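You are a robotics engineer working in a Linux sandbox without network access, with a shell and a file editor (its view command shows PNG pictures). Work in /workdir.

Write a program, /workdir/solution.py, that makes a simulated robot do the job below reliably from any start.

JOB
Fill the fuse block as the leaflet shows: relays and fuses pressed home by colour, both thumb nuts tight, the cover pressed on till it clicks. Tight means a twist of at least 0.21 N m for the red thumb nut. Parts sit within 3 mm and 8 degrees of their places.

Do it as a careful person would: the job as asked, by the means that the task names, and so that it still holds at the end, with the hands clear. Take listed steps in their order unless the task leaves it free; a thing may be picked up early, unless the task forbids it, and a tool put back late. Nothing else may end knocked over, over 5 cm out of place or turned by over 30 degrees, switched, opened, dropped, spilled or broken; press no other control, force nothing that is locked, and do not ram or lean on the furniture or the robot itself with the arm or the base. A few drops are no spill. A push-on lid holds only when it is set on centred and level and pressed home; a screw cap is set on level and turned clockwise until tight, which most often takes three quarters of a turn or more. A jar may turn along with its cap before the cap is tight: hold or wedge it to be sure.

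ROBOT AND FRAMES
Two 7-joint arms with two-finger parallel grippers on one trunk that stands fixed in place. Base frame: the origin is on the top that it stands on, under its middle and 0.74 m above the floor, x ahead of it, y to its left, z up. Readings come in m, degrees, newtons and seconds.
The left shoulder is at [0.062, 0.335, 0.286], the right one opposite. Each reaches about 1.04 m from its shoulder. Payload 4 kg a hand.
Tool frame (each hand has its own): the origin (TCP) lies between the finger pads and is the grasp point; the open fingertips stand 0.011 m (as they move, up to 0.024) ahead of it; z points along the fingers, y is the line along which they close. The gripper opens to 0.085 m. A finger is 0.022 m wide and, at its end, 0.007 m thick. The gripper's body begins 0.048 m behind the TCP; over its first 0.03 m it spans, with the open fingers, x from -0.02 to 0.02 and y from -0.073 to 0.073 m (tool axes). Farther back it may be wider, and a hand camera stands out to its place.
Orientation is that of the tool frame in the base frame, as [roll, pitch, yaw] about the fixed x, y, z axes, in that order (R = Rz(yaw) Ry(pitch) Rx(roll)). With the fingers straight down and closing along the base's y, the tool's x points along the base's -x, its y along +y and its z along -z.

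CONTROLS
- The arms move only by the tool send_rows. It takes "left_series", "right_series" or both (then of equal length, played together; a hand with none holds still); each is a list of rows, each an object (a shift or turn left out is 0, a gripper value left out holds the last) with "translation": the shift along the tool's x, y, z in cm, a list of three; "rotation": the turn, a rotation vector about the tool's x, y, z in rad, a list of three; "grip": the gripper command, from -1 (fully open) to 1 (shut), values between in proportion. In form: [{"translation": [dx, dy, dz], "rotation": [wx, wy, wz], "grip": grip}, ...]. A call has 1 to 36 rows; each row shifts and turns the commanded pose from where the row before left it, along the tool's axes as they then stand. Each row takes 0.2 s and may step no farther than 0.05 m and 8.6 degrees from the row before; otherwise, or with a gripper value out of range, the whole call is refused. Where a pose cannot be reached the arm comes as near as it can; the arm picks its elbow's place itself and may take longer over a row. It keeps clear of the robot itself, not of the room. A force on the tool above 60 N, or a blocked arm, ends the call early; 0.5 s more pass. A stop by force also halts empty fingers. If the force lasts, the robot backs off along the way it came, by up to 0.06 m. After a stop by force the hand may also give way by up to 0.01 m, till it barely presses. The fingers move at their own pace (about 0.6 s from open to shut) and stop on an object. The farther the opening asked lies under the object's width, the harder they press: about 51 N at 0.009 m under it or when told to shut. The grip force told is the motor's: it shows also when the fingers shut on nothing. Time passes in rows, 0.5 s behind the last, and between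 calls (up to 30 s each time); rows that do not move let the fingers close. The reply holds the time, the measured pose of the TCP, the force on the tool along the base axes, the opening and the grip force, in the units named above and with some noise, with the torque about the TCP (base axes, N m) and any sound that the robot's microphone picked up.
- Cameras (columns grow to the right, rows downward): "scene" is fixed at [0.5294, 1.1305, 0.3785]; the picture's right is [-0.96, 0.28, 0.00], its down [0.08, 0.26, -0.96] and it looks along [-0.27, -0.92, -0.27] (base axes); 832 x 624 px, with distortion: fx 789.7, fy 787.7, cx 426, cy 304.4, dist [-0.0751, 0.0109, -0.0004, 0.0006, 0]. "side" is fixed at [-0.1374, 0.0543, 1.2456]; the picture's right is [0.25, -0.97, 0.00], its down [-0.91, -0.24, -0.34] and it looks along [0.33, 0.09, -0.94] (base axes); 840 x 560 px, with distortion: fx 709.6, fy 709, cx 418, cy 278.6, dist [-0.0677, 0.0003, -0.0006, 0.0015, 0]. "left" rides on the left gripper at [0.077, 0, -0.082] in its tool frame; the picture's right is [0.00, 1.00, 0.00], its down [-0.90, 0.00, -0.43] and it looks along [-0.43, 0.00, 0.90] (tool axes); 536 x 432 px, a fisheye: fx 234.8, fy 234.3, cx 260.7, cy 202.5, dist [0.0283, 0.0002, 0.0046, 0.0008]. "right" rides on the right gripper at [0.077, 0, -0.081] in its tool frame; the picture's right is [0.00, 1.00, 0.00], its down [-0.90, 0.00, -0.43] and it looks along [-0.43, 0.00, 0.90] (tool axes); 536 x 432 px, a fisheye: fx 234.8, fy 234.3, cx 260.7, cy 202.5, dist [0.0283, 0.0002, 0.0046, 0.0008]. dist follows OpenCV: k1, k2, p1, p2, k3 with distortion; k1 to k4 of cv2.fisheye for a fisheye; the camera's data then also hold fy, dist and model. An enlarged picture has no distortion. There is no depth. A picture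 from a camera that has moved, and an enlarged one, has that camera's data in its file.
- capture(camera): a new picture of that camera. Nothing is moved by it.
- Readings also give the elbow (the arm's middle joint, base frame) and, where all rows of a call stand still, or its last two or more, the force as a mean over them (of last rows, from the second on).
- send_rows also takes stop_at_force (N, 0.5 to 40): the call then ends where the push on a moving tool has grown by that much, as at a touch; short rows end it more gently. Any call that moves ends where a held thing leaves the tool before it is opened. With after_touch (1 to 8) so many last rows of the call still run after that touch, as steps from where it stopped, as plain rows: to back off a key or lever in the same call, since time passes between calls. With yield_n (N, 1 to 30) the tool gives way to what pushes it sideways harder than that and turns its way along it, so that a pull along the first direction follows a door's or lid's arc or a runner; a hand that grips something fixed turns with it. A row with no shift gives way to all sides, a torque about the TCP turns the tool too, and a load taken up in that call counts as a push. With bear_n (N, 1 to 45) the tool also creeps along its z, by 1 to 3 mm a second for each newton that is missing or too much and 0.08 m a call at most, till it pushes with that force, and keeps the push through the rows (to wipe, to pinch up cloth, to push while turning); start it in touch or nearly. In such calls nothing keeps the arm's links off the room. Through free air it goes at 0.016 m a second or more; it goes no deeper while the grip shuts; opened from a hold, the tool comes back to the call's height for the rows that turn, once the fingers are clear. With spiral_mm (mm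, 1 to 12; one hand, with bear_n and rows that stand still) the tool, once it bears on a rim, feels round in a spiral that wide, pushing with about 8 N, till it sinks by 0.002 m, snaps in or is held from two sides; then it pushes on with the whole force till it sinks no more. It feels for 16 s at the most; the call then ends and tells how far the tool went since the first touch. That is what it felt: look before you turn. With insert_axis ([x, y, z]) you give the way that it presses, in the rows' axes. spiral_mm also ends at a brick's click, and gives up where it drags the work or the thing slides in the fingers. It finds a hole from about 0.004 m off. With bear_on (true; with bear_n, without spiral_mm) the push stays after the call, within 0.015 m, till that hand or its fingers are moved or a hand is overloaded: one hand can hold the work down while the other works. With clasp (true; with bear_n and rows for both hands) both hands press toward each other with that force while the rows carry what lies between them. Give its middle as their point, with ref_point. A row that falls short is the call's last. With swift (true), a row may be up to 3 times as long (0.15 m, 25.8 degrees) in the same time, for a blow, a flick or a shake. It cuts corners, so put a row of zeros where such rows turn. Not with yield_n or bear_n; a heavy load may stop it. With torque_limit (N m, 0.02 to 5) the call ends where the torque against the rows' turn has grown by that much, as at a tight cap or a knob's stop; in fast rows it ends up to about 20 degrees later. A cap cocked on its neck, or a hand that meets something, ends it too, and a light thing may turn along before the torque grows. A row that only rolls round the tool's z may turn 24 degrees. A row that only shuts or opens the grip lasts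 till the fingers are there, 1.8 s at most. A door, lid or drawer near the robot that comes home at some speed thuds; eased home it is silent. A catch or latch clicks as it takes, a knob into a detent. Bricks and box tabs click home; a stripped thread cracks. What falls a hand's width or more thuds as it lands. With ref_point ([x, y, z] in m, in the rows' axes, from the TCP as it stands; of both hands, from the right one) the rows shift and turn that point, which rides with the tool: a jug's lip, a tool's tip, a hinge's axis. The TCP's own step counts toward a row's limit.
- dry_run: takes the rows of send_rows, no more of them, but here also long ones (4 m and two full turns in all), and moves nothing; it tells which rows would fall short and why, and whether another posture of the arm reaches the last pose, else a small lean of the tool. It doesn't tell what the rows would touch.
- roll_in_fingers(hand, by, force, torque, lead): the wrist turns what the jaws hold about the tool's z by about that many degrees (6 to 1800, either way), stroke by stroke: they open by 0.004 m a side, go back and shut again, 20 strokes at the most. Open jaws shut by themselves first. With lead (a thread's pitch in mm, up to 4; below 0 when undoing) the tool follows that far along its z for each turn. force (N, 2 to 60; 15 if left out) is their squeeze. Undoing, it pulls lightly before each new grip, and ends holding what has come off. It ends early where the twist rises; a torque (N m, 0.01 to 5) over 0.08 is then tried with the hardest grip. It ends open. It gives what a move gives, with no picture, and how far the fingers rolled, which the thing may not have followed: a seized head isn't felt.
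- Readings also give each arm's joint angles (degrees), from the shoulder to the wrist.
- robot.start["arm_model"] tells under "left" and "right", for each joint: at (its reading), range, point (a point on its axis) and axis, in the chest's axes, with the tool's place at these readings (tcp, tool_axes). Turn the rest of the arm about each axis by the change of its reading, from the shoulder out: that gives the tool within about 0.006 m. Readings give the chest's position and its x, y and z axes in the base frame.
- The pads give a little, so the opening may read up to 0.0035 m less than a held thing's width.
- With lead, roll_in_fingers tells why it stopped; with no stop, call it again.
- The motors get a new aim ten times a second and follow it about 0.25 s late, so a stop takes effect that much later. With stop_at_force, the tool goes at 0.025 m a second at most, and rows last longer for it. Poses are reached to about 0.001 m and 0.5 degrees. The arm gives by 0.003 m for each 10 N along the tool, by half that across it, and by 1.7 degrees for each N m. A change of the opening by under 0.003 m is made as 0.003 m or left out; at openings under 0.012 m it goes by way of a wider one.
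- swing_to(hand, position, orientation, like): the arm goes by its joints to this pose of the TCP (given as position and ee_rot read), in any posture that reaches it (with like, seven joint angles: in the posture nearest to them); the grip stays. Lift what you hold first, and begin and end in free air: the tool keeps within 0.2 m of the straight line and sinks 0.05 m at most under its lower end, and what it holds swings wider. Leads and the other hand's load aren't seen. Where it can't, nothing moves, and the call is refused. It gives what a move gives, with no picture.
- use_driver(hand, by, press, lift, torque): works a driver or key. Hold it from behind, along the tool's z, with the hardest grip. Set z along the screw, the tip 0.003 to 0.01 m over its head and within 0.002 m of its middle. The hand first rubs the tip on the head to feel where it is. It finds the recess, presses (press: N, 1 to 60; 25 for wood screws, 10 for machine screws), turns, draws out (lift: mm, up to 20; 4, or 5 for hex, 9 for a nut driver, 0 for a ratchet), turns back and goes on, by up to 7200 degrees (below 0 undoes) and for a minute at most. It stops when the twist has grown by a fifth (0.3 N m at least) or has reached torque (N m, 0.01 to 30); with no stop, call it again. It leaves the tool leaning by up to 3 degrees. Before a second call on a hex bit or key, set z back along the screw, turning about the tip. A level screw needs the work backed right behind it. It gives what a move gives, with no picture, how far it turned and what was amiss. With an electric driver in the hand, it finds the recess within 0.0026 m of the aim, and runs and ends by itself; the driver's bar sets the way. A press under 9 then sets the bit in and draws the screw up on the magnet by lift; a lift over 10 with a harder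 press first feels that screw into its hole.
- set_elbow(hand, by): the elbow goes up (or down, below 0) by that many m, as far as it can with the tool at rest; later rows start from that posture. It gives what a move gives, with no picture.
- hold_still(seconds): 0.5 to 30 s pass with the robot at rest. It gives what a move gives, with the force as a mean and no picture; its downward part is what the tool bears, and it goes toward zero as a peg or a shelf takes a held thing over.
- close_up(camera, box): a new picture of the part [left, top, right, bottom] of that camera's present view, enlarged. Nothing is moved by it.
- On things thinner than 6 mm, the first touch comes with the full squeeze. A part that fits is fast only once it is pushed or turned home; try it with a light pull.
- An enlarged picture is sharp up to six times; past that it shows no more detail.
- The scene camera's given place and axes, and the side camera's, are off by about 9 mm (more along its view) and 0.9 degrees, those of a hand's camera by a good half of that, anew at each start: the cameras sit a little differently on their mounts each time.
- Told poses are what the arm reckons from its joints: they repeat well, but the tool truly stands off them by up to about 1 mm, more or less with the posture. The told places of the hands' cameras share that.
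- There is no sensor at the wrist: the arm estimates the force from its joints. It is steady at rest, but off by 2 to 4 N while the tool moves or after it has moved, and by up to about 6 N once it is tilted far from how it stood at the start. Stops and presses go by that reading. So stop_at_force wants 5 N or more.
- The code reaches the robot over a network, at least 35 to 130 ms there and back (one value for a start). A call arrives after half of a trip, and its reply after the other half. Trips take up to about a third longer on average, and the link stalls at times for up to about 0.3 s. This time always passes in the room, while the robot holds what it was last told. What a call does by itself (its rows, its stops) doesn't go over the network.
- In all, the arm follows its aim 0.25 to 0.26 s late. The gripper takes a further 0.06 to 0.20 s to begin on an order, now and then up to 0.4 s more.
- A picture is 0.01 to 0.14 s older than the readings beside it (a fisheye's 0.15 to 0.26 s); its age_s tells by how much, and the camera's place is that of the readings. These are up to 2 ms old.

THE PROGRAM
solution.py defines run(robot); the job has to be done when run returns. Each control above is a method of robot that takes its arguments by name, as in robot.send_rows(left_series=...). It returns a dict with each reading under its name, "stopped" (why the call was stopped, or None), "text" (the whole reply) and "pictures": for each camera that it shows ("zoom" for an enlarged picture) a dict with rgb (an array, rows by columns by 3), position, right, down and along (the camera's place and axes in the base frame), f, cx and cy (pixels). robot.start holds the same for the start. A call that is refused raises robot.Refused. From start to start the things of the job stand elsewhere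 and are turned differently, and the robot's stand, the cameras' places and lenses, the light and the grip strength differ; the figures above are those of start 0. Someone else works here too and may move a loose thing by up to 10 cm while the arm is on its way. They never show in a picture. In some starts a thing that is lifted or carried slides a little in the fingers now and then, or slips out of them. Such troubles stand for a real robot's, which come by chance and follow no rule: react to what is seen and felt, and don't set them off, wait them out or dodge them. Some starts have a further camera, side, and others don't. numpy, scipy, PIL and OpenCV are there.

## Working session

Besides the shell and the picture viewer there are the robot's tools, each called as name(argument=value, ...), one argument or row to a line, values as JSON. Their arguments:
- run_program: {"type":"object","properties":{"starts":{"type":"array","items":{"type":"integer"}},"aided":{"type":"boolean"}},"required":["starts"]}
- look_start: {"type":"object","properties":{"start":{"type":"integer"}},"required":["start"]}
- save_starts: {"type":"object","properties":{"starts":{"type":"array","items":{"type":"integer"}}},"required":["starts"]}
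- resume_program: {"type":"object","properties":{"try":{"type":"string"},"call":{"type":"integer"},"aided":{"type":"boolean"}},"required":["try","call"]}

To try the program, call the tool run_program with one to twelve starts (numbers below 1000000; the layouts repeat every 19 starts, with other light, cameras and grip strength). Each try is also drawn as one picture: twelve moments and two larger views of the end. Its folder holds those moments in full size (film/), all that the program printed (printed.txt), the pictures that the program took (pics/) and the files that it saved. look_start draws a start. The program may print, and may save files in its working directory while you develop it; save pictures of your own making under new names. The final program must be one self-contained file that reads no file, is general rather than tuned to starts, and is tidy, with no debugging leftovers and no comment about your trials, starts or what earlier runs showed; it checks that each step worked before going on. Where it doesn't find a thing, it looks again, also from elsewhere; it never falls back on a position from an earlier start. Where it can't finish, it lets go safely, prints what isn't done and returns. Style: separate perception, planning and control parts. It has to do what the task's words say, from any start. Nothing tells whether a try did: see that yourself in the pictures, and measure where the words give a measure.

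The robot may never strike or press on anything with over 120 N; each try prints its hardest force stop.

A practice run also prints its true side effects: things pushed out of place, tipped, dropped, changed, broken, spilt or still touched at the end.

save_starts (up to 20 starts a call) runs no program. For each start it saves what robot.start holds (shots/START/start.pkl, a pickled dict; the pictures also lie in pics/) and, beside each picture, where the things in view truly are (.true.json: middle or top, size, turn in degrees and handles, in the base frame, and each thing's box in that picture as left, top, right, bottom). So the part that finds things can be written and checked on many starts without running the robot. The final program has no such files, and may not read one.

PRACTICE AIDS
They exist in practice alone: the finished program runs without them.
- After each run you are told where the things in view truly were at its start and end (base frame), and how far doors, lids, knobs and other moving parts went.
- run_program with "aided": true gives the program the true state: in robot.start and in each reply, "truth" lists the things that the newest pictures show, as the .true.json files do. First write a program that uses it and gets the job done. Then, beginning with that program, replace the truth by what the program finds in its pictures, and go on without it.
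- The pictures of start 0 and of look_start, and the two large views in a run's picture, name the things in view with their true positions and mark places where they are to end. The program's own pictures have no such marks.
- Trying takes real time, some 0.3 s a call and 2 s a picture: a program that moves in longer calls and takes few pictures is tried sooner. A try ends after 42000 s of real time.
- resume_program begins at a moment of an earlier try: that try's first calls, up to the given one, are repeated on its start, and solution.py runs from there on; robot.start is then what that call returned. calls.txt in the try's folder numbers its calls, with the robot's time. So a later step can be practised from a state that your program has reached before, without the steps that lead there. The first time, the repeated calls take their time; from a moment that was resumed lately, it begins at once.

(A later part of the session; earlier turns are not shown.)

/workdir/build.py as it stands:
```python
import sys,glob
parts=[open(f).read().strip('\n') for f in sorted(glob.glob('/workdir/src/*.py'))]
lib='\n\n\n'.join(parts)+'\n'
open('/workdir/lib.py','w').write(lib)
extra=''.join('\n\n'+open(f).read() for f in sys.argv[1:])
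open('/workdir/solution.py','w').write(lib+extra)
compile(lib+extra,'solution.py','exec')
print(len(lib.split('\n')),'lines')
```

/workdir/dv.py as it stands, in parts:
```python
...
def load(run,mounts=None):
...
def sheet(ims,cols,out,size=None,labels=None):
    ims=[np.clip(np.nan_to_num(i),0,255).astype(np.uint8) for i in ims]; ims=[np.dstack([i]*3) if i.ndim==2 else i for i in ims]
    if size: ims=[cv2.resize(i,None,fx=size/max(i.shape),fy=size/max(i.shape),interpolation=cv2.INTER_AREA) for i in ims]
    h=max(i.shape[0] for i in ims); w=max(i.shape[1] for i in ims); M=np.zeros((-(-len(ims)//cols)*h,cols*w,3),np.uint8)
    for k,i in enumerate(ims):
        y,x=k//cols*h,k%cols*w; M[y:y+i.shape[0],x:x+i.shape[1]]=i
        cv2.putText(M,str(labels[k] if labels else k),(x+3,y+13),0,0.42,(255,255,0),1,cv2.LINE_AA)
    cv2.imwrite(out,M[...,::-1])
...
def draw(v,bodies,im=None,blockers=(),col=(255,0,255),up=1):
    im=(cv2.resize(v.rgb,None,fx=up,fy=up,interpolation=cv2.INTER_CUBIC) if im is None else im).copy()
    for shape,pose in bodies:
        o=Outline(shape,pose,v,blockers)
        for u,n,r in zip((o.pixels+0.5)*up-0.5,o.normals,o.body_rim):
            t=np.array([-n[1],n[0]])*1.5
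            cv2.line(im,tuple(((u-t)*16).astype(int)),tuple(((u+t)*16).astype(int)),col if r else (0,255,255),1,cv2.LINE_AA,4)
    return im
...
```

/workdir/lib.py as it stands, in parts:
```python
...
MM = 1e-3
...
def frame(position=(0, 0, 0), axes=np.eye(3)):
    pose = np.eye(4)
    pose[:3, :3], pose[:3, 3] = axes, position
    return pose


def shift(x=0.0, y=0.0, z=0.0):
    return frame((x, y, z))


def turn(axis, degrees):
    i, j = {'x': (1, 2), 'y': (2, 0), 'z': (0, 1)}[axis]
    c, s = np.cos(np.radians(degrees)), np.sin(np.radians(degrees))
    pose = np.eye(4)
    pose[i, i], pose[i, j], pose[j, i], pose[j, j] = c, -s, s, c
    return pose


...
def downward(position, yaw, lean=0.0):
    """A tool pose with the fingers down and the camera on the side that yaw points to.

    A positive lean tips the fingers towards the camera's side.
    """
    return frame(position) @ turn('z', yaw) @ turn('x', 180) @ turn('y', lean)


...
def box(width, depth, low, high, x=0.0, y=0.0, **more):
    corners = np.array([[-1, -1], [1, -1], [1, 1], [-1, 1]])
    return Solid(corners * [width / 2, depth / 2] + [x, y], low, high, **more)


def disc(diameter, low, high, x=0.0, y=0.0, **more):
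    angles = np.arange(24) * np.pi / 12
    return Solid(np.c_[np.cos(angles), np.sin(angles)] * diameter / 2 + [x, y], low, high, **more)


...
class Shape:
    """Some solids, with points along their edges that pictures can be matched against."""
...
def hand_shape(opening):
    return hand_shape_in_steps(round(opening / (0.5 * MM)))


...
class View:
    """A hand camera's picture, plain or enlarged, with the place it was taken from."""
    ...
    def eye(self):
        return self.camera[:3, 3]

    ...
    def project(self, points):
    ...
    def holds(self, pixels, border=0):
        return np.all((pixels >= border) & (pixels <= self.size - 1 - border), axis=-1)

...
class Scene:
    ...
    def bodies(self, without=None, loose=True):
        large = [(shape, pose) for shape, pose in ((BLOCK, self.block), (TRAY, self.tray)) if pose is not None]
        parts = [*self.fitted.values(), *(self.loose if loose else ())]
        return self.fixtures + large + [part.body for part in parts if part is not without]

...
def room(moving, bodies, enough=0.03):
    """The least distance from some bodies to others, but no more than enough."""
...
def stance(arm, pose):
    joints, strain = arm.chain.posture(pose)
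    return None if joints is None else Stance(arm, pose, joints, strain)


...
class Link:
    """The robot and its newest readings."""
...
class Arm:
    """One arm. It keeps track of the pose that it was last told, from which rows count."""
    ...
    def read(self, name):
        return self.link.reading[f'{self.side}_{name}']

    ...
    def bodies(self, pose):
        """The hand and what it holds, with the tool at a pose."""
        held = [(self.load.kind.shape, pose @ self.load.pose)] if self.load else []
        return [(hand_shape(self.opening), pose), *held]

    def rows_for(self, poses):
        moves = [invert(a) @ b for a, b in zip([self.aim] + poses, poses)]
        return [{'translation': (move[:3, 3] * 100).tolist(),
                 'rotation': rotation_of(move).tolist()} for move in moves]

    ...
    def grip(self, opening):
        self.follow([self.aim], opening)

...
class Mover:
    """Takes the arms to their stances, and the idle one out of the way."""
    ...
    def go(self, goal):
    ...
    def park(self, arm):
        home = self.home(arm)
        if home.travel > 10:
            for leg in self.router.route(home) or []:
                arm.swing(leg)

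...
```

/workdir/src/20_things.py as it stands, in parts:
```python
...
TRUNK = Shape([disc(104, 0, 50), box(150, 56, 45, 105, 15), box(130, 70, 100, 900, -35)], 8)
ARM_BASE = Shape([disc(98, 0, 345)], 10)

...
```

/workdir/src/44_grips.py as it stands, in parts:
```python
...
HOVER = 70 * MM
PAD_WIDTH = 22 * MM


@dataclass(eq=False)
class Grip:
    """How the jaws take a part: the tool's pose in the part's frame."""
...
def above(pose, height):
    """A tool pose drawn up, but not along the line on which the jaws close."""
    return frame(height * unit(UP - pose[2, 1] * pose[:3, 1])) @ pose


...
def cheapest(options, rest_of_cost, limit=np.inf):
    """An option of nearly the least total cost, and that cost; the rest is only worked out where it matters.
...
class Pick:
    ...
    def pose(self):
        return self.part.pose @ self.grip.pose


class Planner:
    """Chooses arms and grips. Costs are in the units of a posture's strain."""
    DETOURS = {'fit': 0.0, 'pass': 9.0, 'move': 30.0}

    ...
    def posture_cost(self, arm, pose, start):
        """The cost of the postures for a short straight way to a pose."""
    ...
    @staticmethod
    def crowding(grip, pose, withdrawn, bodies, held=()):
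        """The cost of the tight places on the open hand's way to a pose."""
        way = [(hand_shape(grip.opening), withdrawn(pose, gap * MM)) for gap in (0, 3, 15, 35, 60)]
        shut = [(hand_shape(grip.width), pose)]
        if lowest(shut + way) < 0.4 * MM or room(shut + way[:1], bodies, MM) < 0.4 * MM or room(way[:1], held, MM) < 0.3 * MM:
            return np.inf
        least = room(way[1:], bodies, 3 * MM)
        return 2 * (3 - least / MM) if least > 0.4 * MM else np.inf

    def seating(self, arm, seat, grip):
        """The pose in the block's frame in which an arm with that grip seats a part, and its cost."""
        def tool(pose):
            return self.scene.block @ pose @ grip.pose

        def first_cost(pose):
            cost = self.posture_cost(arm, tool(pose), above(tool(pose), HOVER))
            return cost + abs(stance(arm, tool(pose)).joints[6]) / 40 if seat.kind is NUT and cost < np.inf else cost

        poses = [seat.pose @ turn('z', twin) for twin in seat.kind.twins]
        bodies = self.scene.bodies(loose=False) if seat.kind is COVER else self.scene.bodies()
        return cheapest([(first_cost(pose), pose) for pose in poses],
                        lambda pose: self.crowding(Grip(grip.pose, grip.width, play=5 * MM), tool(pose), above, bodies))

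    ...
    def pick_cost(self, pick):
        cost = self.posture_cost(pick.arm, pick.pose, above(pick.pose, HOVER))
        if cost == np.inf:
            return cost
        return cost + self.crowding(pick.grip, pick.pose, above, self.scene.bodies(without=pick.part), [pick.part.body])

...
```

View /workdir/v/a.png

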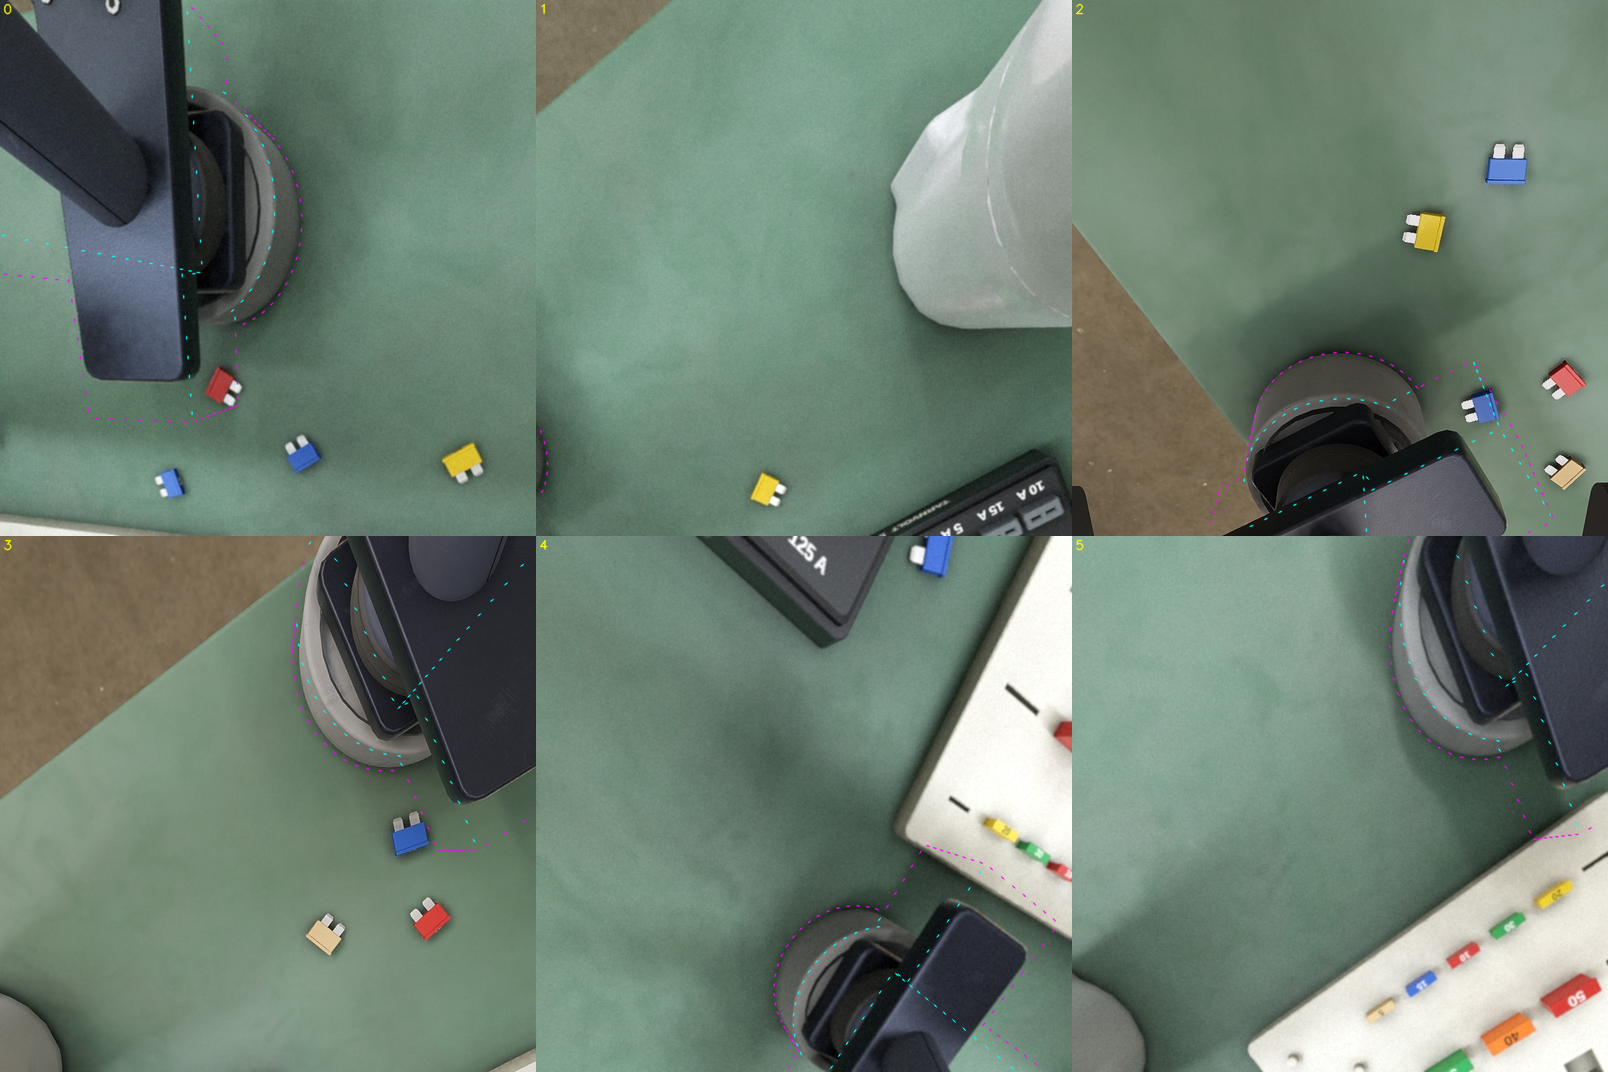

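```bash
cd /workdir && ./py - <<'E'
import sys; sys.path.insert(0,'dev')
from det import *
sh=Shape([disc(100,0,45),box(70,70,40,90),box(205,52,88,105,-30),disc(40,0,700,place=shift(0,0,0.1)@turn('y',-12))],4)
ims=[]
for r in ('012_start25','012_start26'):
    V,d=load(r); c=np.array([0.04,0,0.09])
    ims+=[draw(v,[(sh,np.eye(4))]) for v in V if v.tag=='tile' and np.abs(v.project(c)-268).max()<260]
for n in range(19):
    st=pickle.load(open(f'shots/{n}/start.pkl','rb')); p=st['pictures']['scene']
    cam=frame(p['position'],np.array([p['right'],p['down'],p['along']]).T)
    v=View(p,cam,np.eye(4),0.08); u=v.project(np.array([0,0,0.1]))
    if v.holds(u,60) and len(ims)<9: print(n,np.round(p['position'],2)); im=draw(v,[(sh,np.eye(4))],up=1.5); ims.append(cv2.getRectSubPix(im,(536,536),tuple(u*1.5-[0,120])))
sheet(ims,3,'v/a.png')
E
```

```text
0 [0.53 1.13 0.38]
1 [-0.06 -0.5   0.83]
2 [ 0.01 -0.14  1.19]
3 [ 0.49 -0.9   0.4 ]
4 [-0.24 -0.49  0.72]
5 [-0.18 -0.41  1.01]
```

View /workdir/v/a.png

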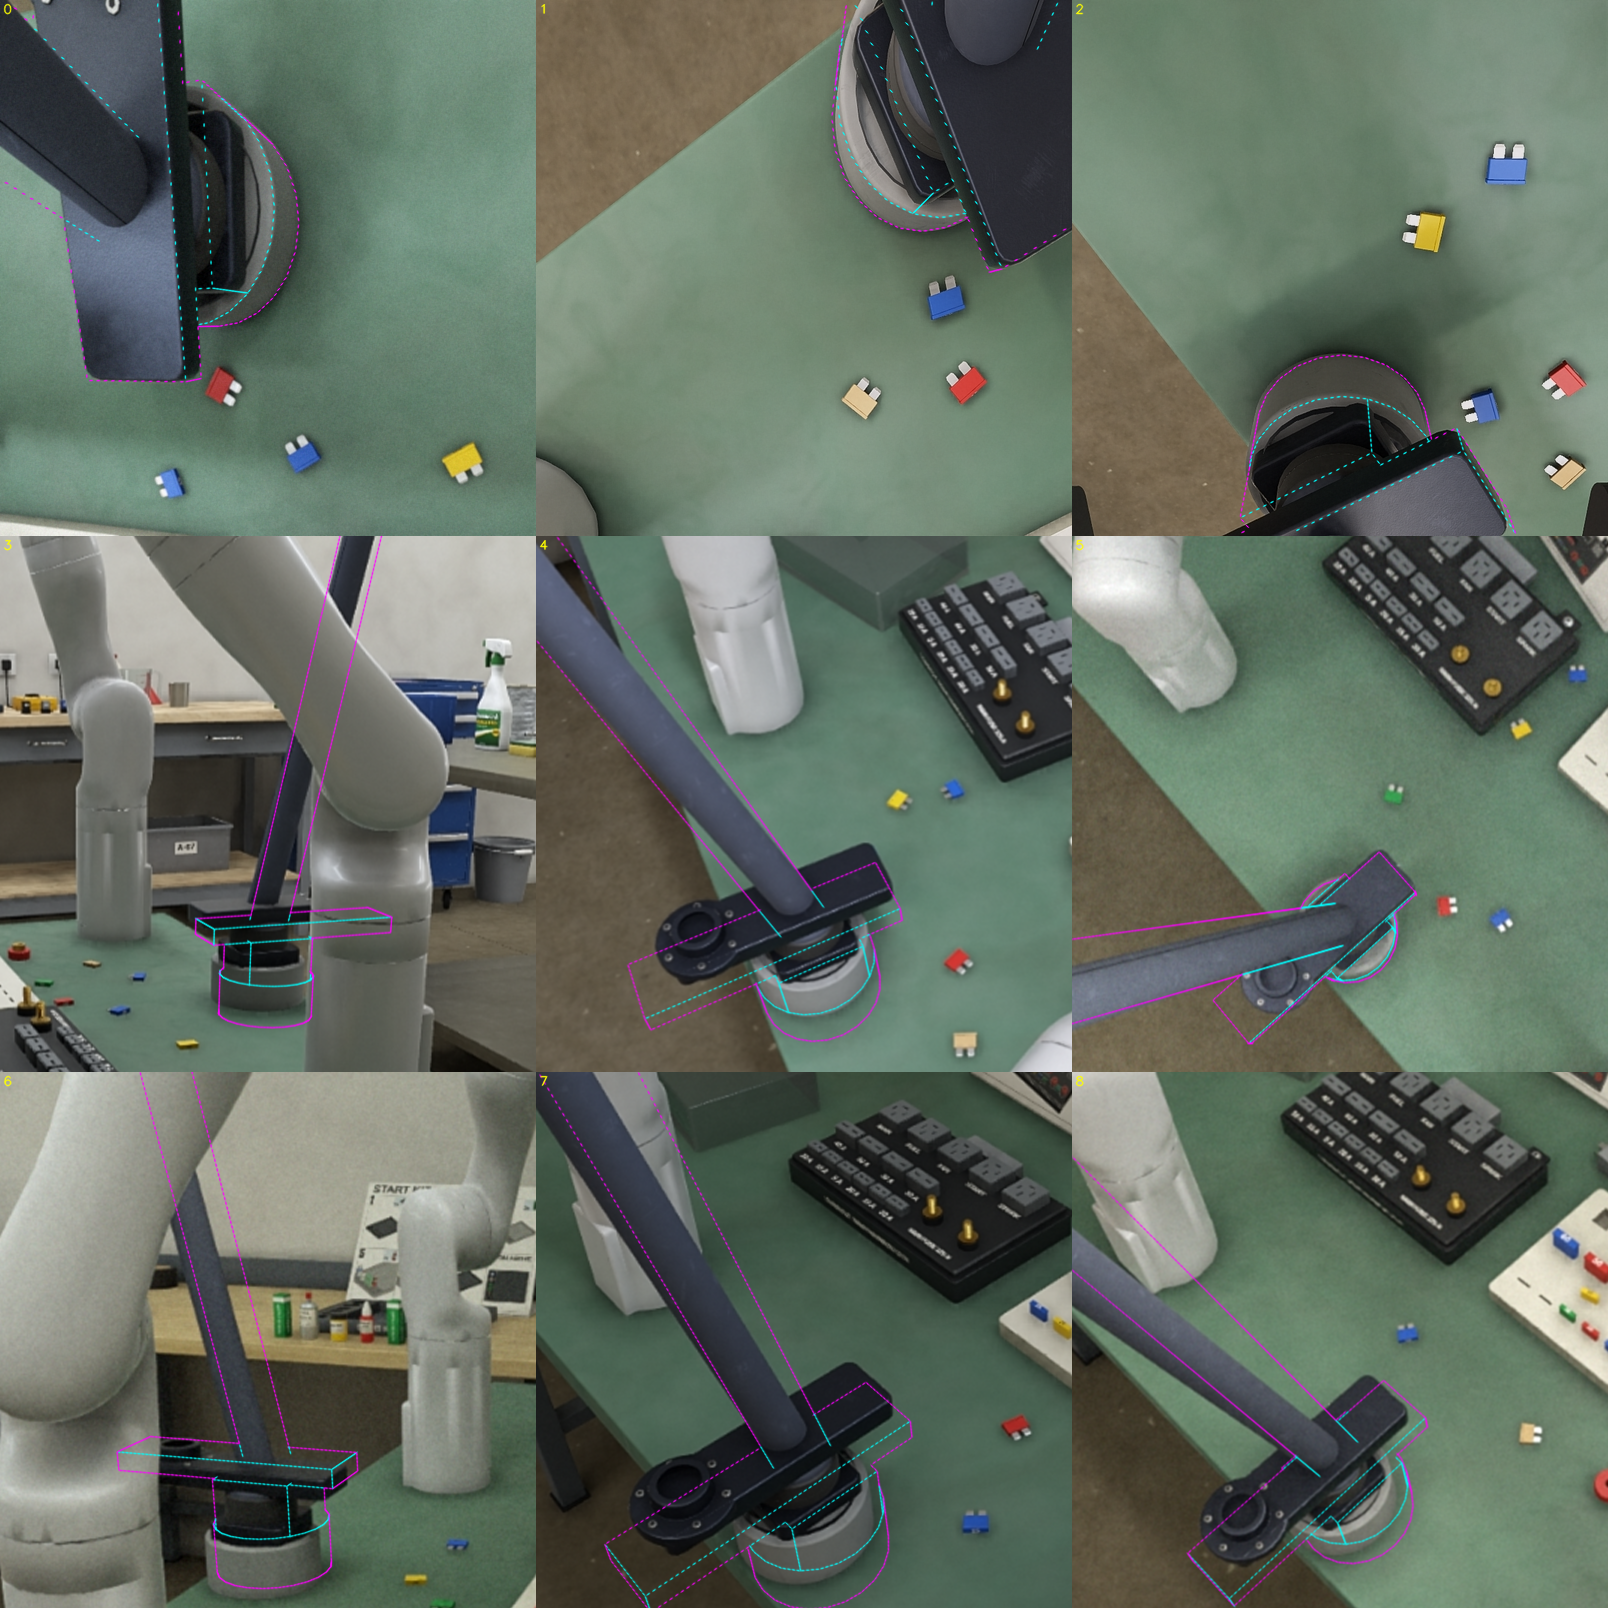

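```bash
cd /workdir && python - <<'E'
p='src/20_things.py'; s=open(p).read()
a=s.index('TRUNK = '); b=s.index('ARM_BASE = ')
s=s[:a]+'''TRUNK = Shape([disc(104, 0, 45), box(72, 72, 40, 90), box(200, 56, 86, 107, -25),
               disc(46, 0, 800, place=shift(z=0.1) @ turn('y', -12))], 8)
'''+s[b:]
open(p,'w').write(s)
E
cat > dev/t_self.py <<'E'
def run(robot):
    link=Link(robot); L=Arm(link,'left'); R=Arm(link,'right'); L.partner,R.partner=R,L
    scene=Scene([(TRUNK,np.eye(4))]+[(ARM_BASE,shift(*a.chain.shoulder[:2])) for a in (L,R)])
    mover=Mover([L,R],scene); mover.park(L); R.grip(0.027); log=open('log.txt','w'); shown=0
    def test(a,g):
        r=robot.dry_run(**{a.side+'_series':a.rows_for([g])}); log.write(r['text']+'\n'); return r['text']
    for name,P0,P1,yaw,lean in (('front y0',(0.19,0),(0.08,0),0,0),('front y90',(0.19,0),(0.08,0),90,0),('front y180',(0.22,0),(0.1,0),180,0),('lean',(0.17,0),(0.05,0),0,-35),('side',(0,0.17),(0,0.06),90,0),('side0',(0,0.17),(0,0.06),0,0),('Lbase',(0.2,0.25),(0.1,0.31),-60,0)):
        mover.go(stance(R,downward([*P0,0.13],yaw,lean))); last=None
        for k in np.linspace(0,1,12):
            g=downward([*(np.array(P0)*(1-k)+np.array(P1)*k),0.03],yaw,lean); t=test(R,g)
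            if shown<1: print(t); shown+=1
            c=room(R.bodies(g),scene.fixtures,0.1)
            if 'short' in t and 'none' not in t.lower()[:60] and last is not None and t[:40]!=last[:40]:
                print(name,g[:2,3].round(3),'room %.0f'%(c/MM),t[:330]); break
            last=t
        else: print(name,'all ok, room %.0f'%(c/MM),t[:100])
E
python build.py dev/t_self.py
```

```text
1691 lines
```

run_program(
  starts=[25],
)

```text
start 25: the program ran to its end; ended at 58 s after 86 calls; force stops 0; side effects: none; picture: runs/013_start25/film.png
truly, at the start (base frame, m): main fuse middle [0.283, -0.206, 0.028], turned -90.0 degrees; black plug-in relay middle [0.333, -0.122, 0.025], turned -90.0 degrees; grey plug-in relay middle [0.396, -0.037, 0.014], turned -56.0 degrees; green plug-in relay middle [0.333, -0.17, 0.025], turned -90.0 degrees; black plug-in relay middle [0.39, -0.269, 0.014], turned 165.0 degrees; grey plug-in relay middle [0.333, -0.074, 0.025], turned -90.0 degrees; orange maxi fuse middle [0.275, -0.106, 0.023], turned -90.0 degrees; blue maxi fuse middle [0.305, 0.037, 0.004], turned -27.0 degrees; green maxi fuse middle [0.275, -0.148, 0.023], turned -90.0 degrees; red maxi fuse middle [0.275, -0.064, 0.023], turned -90.0 degrees; red blade fuse middle [0.087, 0.003, 0.002], turned -30.0 degrees; blue blade fuse middle [0.125, 0.055, 0.002], turned 124.0 degrees; beige blade fuse middle [-0.001, -0.087, 0.002], turned 8.0 degrees; yellow blade fuse middle [0.125, 0.155, 0.002], turned -56.0 degrees; blue blade fuse middle [0.153, -0.043, 0.002], turned -162.0 degrees; green blade fuse middle [0.219, -0.076, 0.021], turned -90.0 degrees
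truly, at the end (base frame, m): main fuse middle [0.283, -0.206, 0.028], turned -90.0 degrees; black plug-in relay middle [0.333, -0.122, 0.025], turned -90.0 degrees; grey plug-in relay middle [0.396, -0.037, 0.014], turned -56.0 degrees; green plug-in relay middle [0.333, -0.17, 0.025], turned -90.0 degrees; black plug-in relay middle [0.39, -0.269, 0.014], turned 165.0 degrees; grey plug-in relay middle [0.333, -0.074, 0.025], turned -90.0 degrees; orange maxi fuse middle [0.275, -0.106, 0.023], turned -90.0 degrees; blue maxi fuse middle [0.305, 0.037, 0.004], turned -27.0 degrees; green maxi fuse middle [0.275, -0.148, 0.023], turned -90.0 degrees; red maxi fuse middle [0.275, -0.064, 0.023], turned -90.0 degrees; red blade fuse middle [0.087, 0.003, 0.002], turned -30.0 degrees; blue blade fuse middle [0.125, 0.055, 0.002], turned 124.0 degrees; beige blade fuse middle [-0.001, -0.087, 0.002], turned 8.0 degrees; yellow blade fuse middle [0.125, 0.155, 0.002], turned -56.0 degrees; blue blade fuse middle [0.153, -0.043, 0.002], turned -162.0 degrees; green blade fuse middle [0.219, -0.076, 0.021], turned -90.0 degrees
every row is in reach
front y0 all ok, room -15 every row is in reach
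front y90 [0.09 0.  ] room -18 right hand would fall short: row 1 (row 1: the arm would meet the robot's body; short by 0.006 m and 0.0 degrees; no clear posture reaches the last pose from here; it does with the tool turned by [0.0, 15.0, 0.0] degrees about the base axes)
front y180 [0.1 0. ] room -18 right hand would fall short: row 1 (row 1: the arm would meet the robot's body; short by 0.009 m and 0.0 degrees; no clear posture reaches the last pose from here; it does with the tool turned by [-15.0, 0.0, 0.0] degrees about the base axes)
lean [0.061 0.   ] room -11 right hand would fall short: row 1 (row 1: the arm would meet the robot's body; short by 0.019 m and 0.0 degrees; no clear posture reaches the last pose from here)
side [0.   0.07] room -13 right hand would fall short: row 1 (row 1: the arm would meet the robot's body; short by 0.004 m and 0.0 degrees; no clear posture reaches the last pose from here; it does with the tool turned by [0.0, 15.0, 0.0] degrees about the base axes)
side0 [0.   0.09] room -10 right hand would fall short: row 1 (row 1: the arm would meet the robot's body; short by 0.005 m and 0.0 degrees; no clear posture reaches the last pose from here; it does with the tool turned by [-11.0, -11.0, 0.0] degrees about the base axes)
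Lbase [0.155 0.277] room -4 right hand would fall short: row 1 (row 1: the arm would meet the other arm; short by 0.007 m and 0.0 degrees; no clear posture reaches the last pose from here; it does with the tool turned by [-8.0, 13.0, 0.0] degrees about the base axes)
```

```bash
cd /workdir && python - <<'E'
p='src/20_things.py'; s=open(p).read()
s=s.replace("ARM_BASE = Shape([disc(98, 0, 345)], 10)","ARM_BASE = Shape([disc(106, 0, 345)], 10)")
open(p,'w').write(s)
p='src/44_grips.py'; s=open(p).read()
s=s.replace('''        return self.part.pose @ self.grip.pose
''','''        return self.part.pose @ self.grip.pose

    def drawn_back(self, distance):
        """The tool's pose on its way in or out; a part in a slot has to come straight up."""
        return (above if self.purpose == 'fit' else backed)(self.pose, distance)
''')
s=s.replace('''    def crowding(grip, pose, withdrawn, bodies, held=()):
        """The cost of the tight places on the open hand's way to a pose."""
        way = [(hand_shape(grip.opening), withdrawn(pose, gap * MM)) for gap in (0, 3, 15, 35, 60)]
        shut = [(hand_shape(grip.width), pose)]''','''    def crowding(grip, drawn_back, bodies, held=()):
        """The cost of the tight places on the open hand's way to a grip."""
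        way = [(hand_shape(grip.opening), drawn_back(gap * MM)) for gap in (0, 3, 15, 32, 50, 70)]
        shut = [(hand_shape(grip.width), drawn_back(0))]''')
s=s.replace('''        return cheapest([(first_cost(pose), pose) for pose in poses],
                        lambda pose: self.crowding(Grip(grip.pose, grip.width, play=5 * MM), tool(pose), above, bodies))''','''        return cheapest([(first_cost(pose), pose) for pose in poses], lambda pose: self.crowding(
            Grip(grip.pose, grip.width, play=RELEASE), functools.partial(above, tool(pose)), bodies))''')
s=s.replace("self.posture_cost(pick.arm, pick.pose, above(pick.pose, HOVER))","self.posture_cost(pick.arm, pick.pose, pick.drawn_back(HOVER))")
s=s.replace("self.crowding(pick.grip, pick.pose, above, self","self.crowding(pick.grip, pick.drawn_back, self")
s=s.replace("PAD_WIDTH = 22 * MM\n","PAD_WIDTH = 22 * MM\nRELEASE = 6 * MM     # how much wider than a fitted part the jaws open to leave it\n")
open(p,'w').write(s)
E
python build.py; time ./py dev/plan.py -c 6 7 9 12
```

```text
1696 lines
7 ma:Lf/20 th:Rf th:Lf re:Lf re:Lf re:Lf re:Rpm4 re:Rpm4 ma:Rf/10 ma:Rf ma:Rf ma:Rf bl:Lm/15(cinf)[ 0.13 -0.03] bl:Rm(cinf)[0.15 0.09] bl:Lpm5 bl:Rm/15(cinf)[0.1  0.08] bl:Lm/15(cinf)[ 0.08 -0.03] bl:Rf co:Lf 25s
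6 ma:Lf/10 th:Lf th:Lf re:Rf re:Rf re:Rf re:Lpm4 re:Rpm4 ma:Rf ma:Lpm2 ma:Rf ma:Rf bl:Rm/30(cinf)[0.08 0.  ] bl:Lpm6 bl:Lm(cinf)[-0.   -0.09] bl:Rp(c25)m16 bl:Rm(cinf)[0.13 0.06] bl:Rf co:Lf/12 26s
9 ma:Lf/20 th:Rf th:Lpm4 re:Lpm4 re:Lpm3 re:Lpm2 re:Lpm2 re:Lpm3 ma:Rf ma:Lpm3 ma:Rf/10 ma:Rf bl:Lm(cinf)[ 0.13 -0.08] bl:Rm(cinf)[0.2  0.08] bl:Rf/20 bl:Lm/30(cinf)[ 0.13 -0.02] bl:Rf/10 bl:Rf co:Lf/24 23s
12 ma:Rf th:Lf th:Lf re:Lf re:Rf re:Lf re:Lf re:Rpm6 ma:Rf/10 ma:Rf ma:Rf ma:Rf bl:Lp(c21)m9 bl:Lpm6 bl:Lm/15(cinf)[0.1  0.01] bl:Rm(cinf)[0.22 0.15] bl:Rp(c23)m16 bl:Rf co:Rf 25s
real	0m52.183s
user	1m38.985s
sys	0m0.159s
```

```bash
cd /workdir && ls runs | head -30; grep -h -i -E "heard|rolled|spiral|felt|sank" runs/0{06,07,08,09,10}*/printed.txt | cut -c1-420 | head -24; head -5 runs/009*/calls.txt | cut -c1-200
```

```text
002_start14
003_start14
004_start14
005_start14
006_start14
007_start14
008_start14
009_start14
010_start0
010_start1
010_start2
011_start19
011_start20
011_start32
012_start19
012_start21
012_start22
012_start23
012_start24
012_start25
012_start26
012_start27
012_start28
012_start29
012_start30
012_start31
013_start25
STOP stopped in row 10 (left hand): it sank and bears again, or is held from two sides; the commanded pose is now the measured one
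  PUT dt 6.7 off [-0.4 -0.9  1.2] left_position: [0.2765, 0.1597, 0.0668] | left_force: [0.3, 1.7, -0.1] | left_mean force: [0.55, 0.43, 5.26] | left_opening: 0.0166 | left_gripper_force: 53.5 | the left tool went since the first touch: [-0.0001, -0.001, -0.0001] | stopped in row 10 (left hand): it sank and bears again, or is held from two sides; the commanded pose is now the measured one
  ROLL dt 61.7 left_position: [0.2763, 0.1847, 0.0841] | left_force: [1.3, 1.3, -0.5] | left_mean force: [0.8, 1.1, -1.23] | left_opening: 0.0413 | left_gripper_force: 0.0 | fingers rolled: 900.0 | strokes: 6
fingers rolled: 900.0
  ROLL dt 59.4 left_position: [0.2765, 0.1843, 0.0821] | left_force: [0.2, 1.7, -0.4] | left_mean force: [0.39, 1.39, -0.36] | left_opening: 0.0413 | left_gripper_force: 0.1 | fingers rolled: 720.0 | strokes: 5
fingers rolled: 720.0
STOP stopped in row 10 (left hand): it sank and bears again, or is held from two sides; the commanded pose is now the measured one
  PUT dt 12.0 off [ 1.5 -2.2  0.4] left_position: [0.3587, 0.1902, 0.0816] | left_force: [-0.7, 1.1, -0.8] | left_mean force: [0.02, 0.91, 9.19] | left_opening: 0.0282 | left_gripper_force: 53.7 | the left tool went since the first touch: [0.0002, -0.0015, -0.0075] | heard: snap | stopped in row 10 (left hand): it sank and bears again, or is held from two sides; the commanded pose is now the measured one
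STOP stopped in row 10 (left hand): it sank and bears again, or is held from two sides; the commanded pose is now the measured one
  PUT dt 6.0 off [-0.4 -1.   0.5] left_position: [0.3587, 0.2396, 0.0806] | left_force: [0.5, 1.4, 0.4] | left_mean force: [-1.0, 0.7, 10.72] | left_opening: 0.0282 | left_gripper_force: 53.3 | the left tool went since the first touch: [-0.0013, -0.0014, -0.011] | heard: snap | stopped in row 10 (left hand): it sank and bears again, or is held from two sides; the commanded pose is now the measured one
STOP stopped in row 10 (left hand): it sank and bears again, or is held from two sides; the commanded pose is now the measured one
  PUT dt 4.0 off [ 0.2 -0.3  0.3] left_position: [0.2999, 0.225, 0.0833] | left_force: [1.7, 2.3, 1.5] | left_mean force: [-0.5, 1.34, 10.42] | left_opening: 0.009 | left_gripper_force: 53.6 | the left tool went since the first touch: [0.0002, -0.0001, -0.0085] | heard: snap | stopped in row 10 (left hand): it sank and bears again, or is held from two sides; the commanded pose is now the measured one
STOP stopped in row 10 (left hand): it sank and bears again, or is held from two sides; the commanded pose is now the measured one
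  PUT dt 7.8 off [-0.4 -1.9  2. ] left_position: [0.2628, 0.217, 0.074] | left_force: [0.9, 2.2, -3.2] | left_mean force: [-0.12, 2.29, 7.01] | left_opening: 0.0051 | left_gripper_force: 50.9 | the left tool went since the first touch: [-0.0003, -0.0017, -0.0038] | stopped in row 10 (left hand): it sank and bears again, or is held from two sides; the commanded pose is now the measured one
STOP stopped in row 10 (left hand): it sank and bears again, or is held from two sides; the commanded pose is now the measured one
  PUT dt 10.9 off [-2.   0.2  4.2] left_position: [0.2628, 0.2448, 0.0763] | left_force: [0.3, 1.7, 0.8] | left_mean force: [-0.03, 1.51, 9.53] | left_opening: 0.0051 | left_gripper_force: 50.8 | the left tool went since the first touch: [-0.0022, -0.0006, -0.0021] | stopped in row 10 (left hand): it sank and bears again, or is held from two sides; the commanded pose is now the measured one
1 8.0 s swing_to
2 15.8 s swing_to
3 16.6 s swing_to
4 21.1 s send_rows
5 23.4 s swing_to
```

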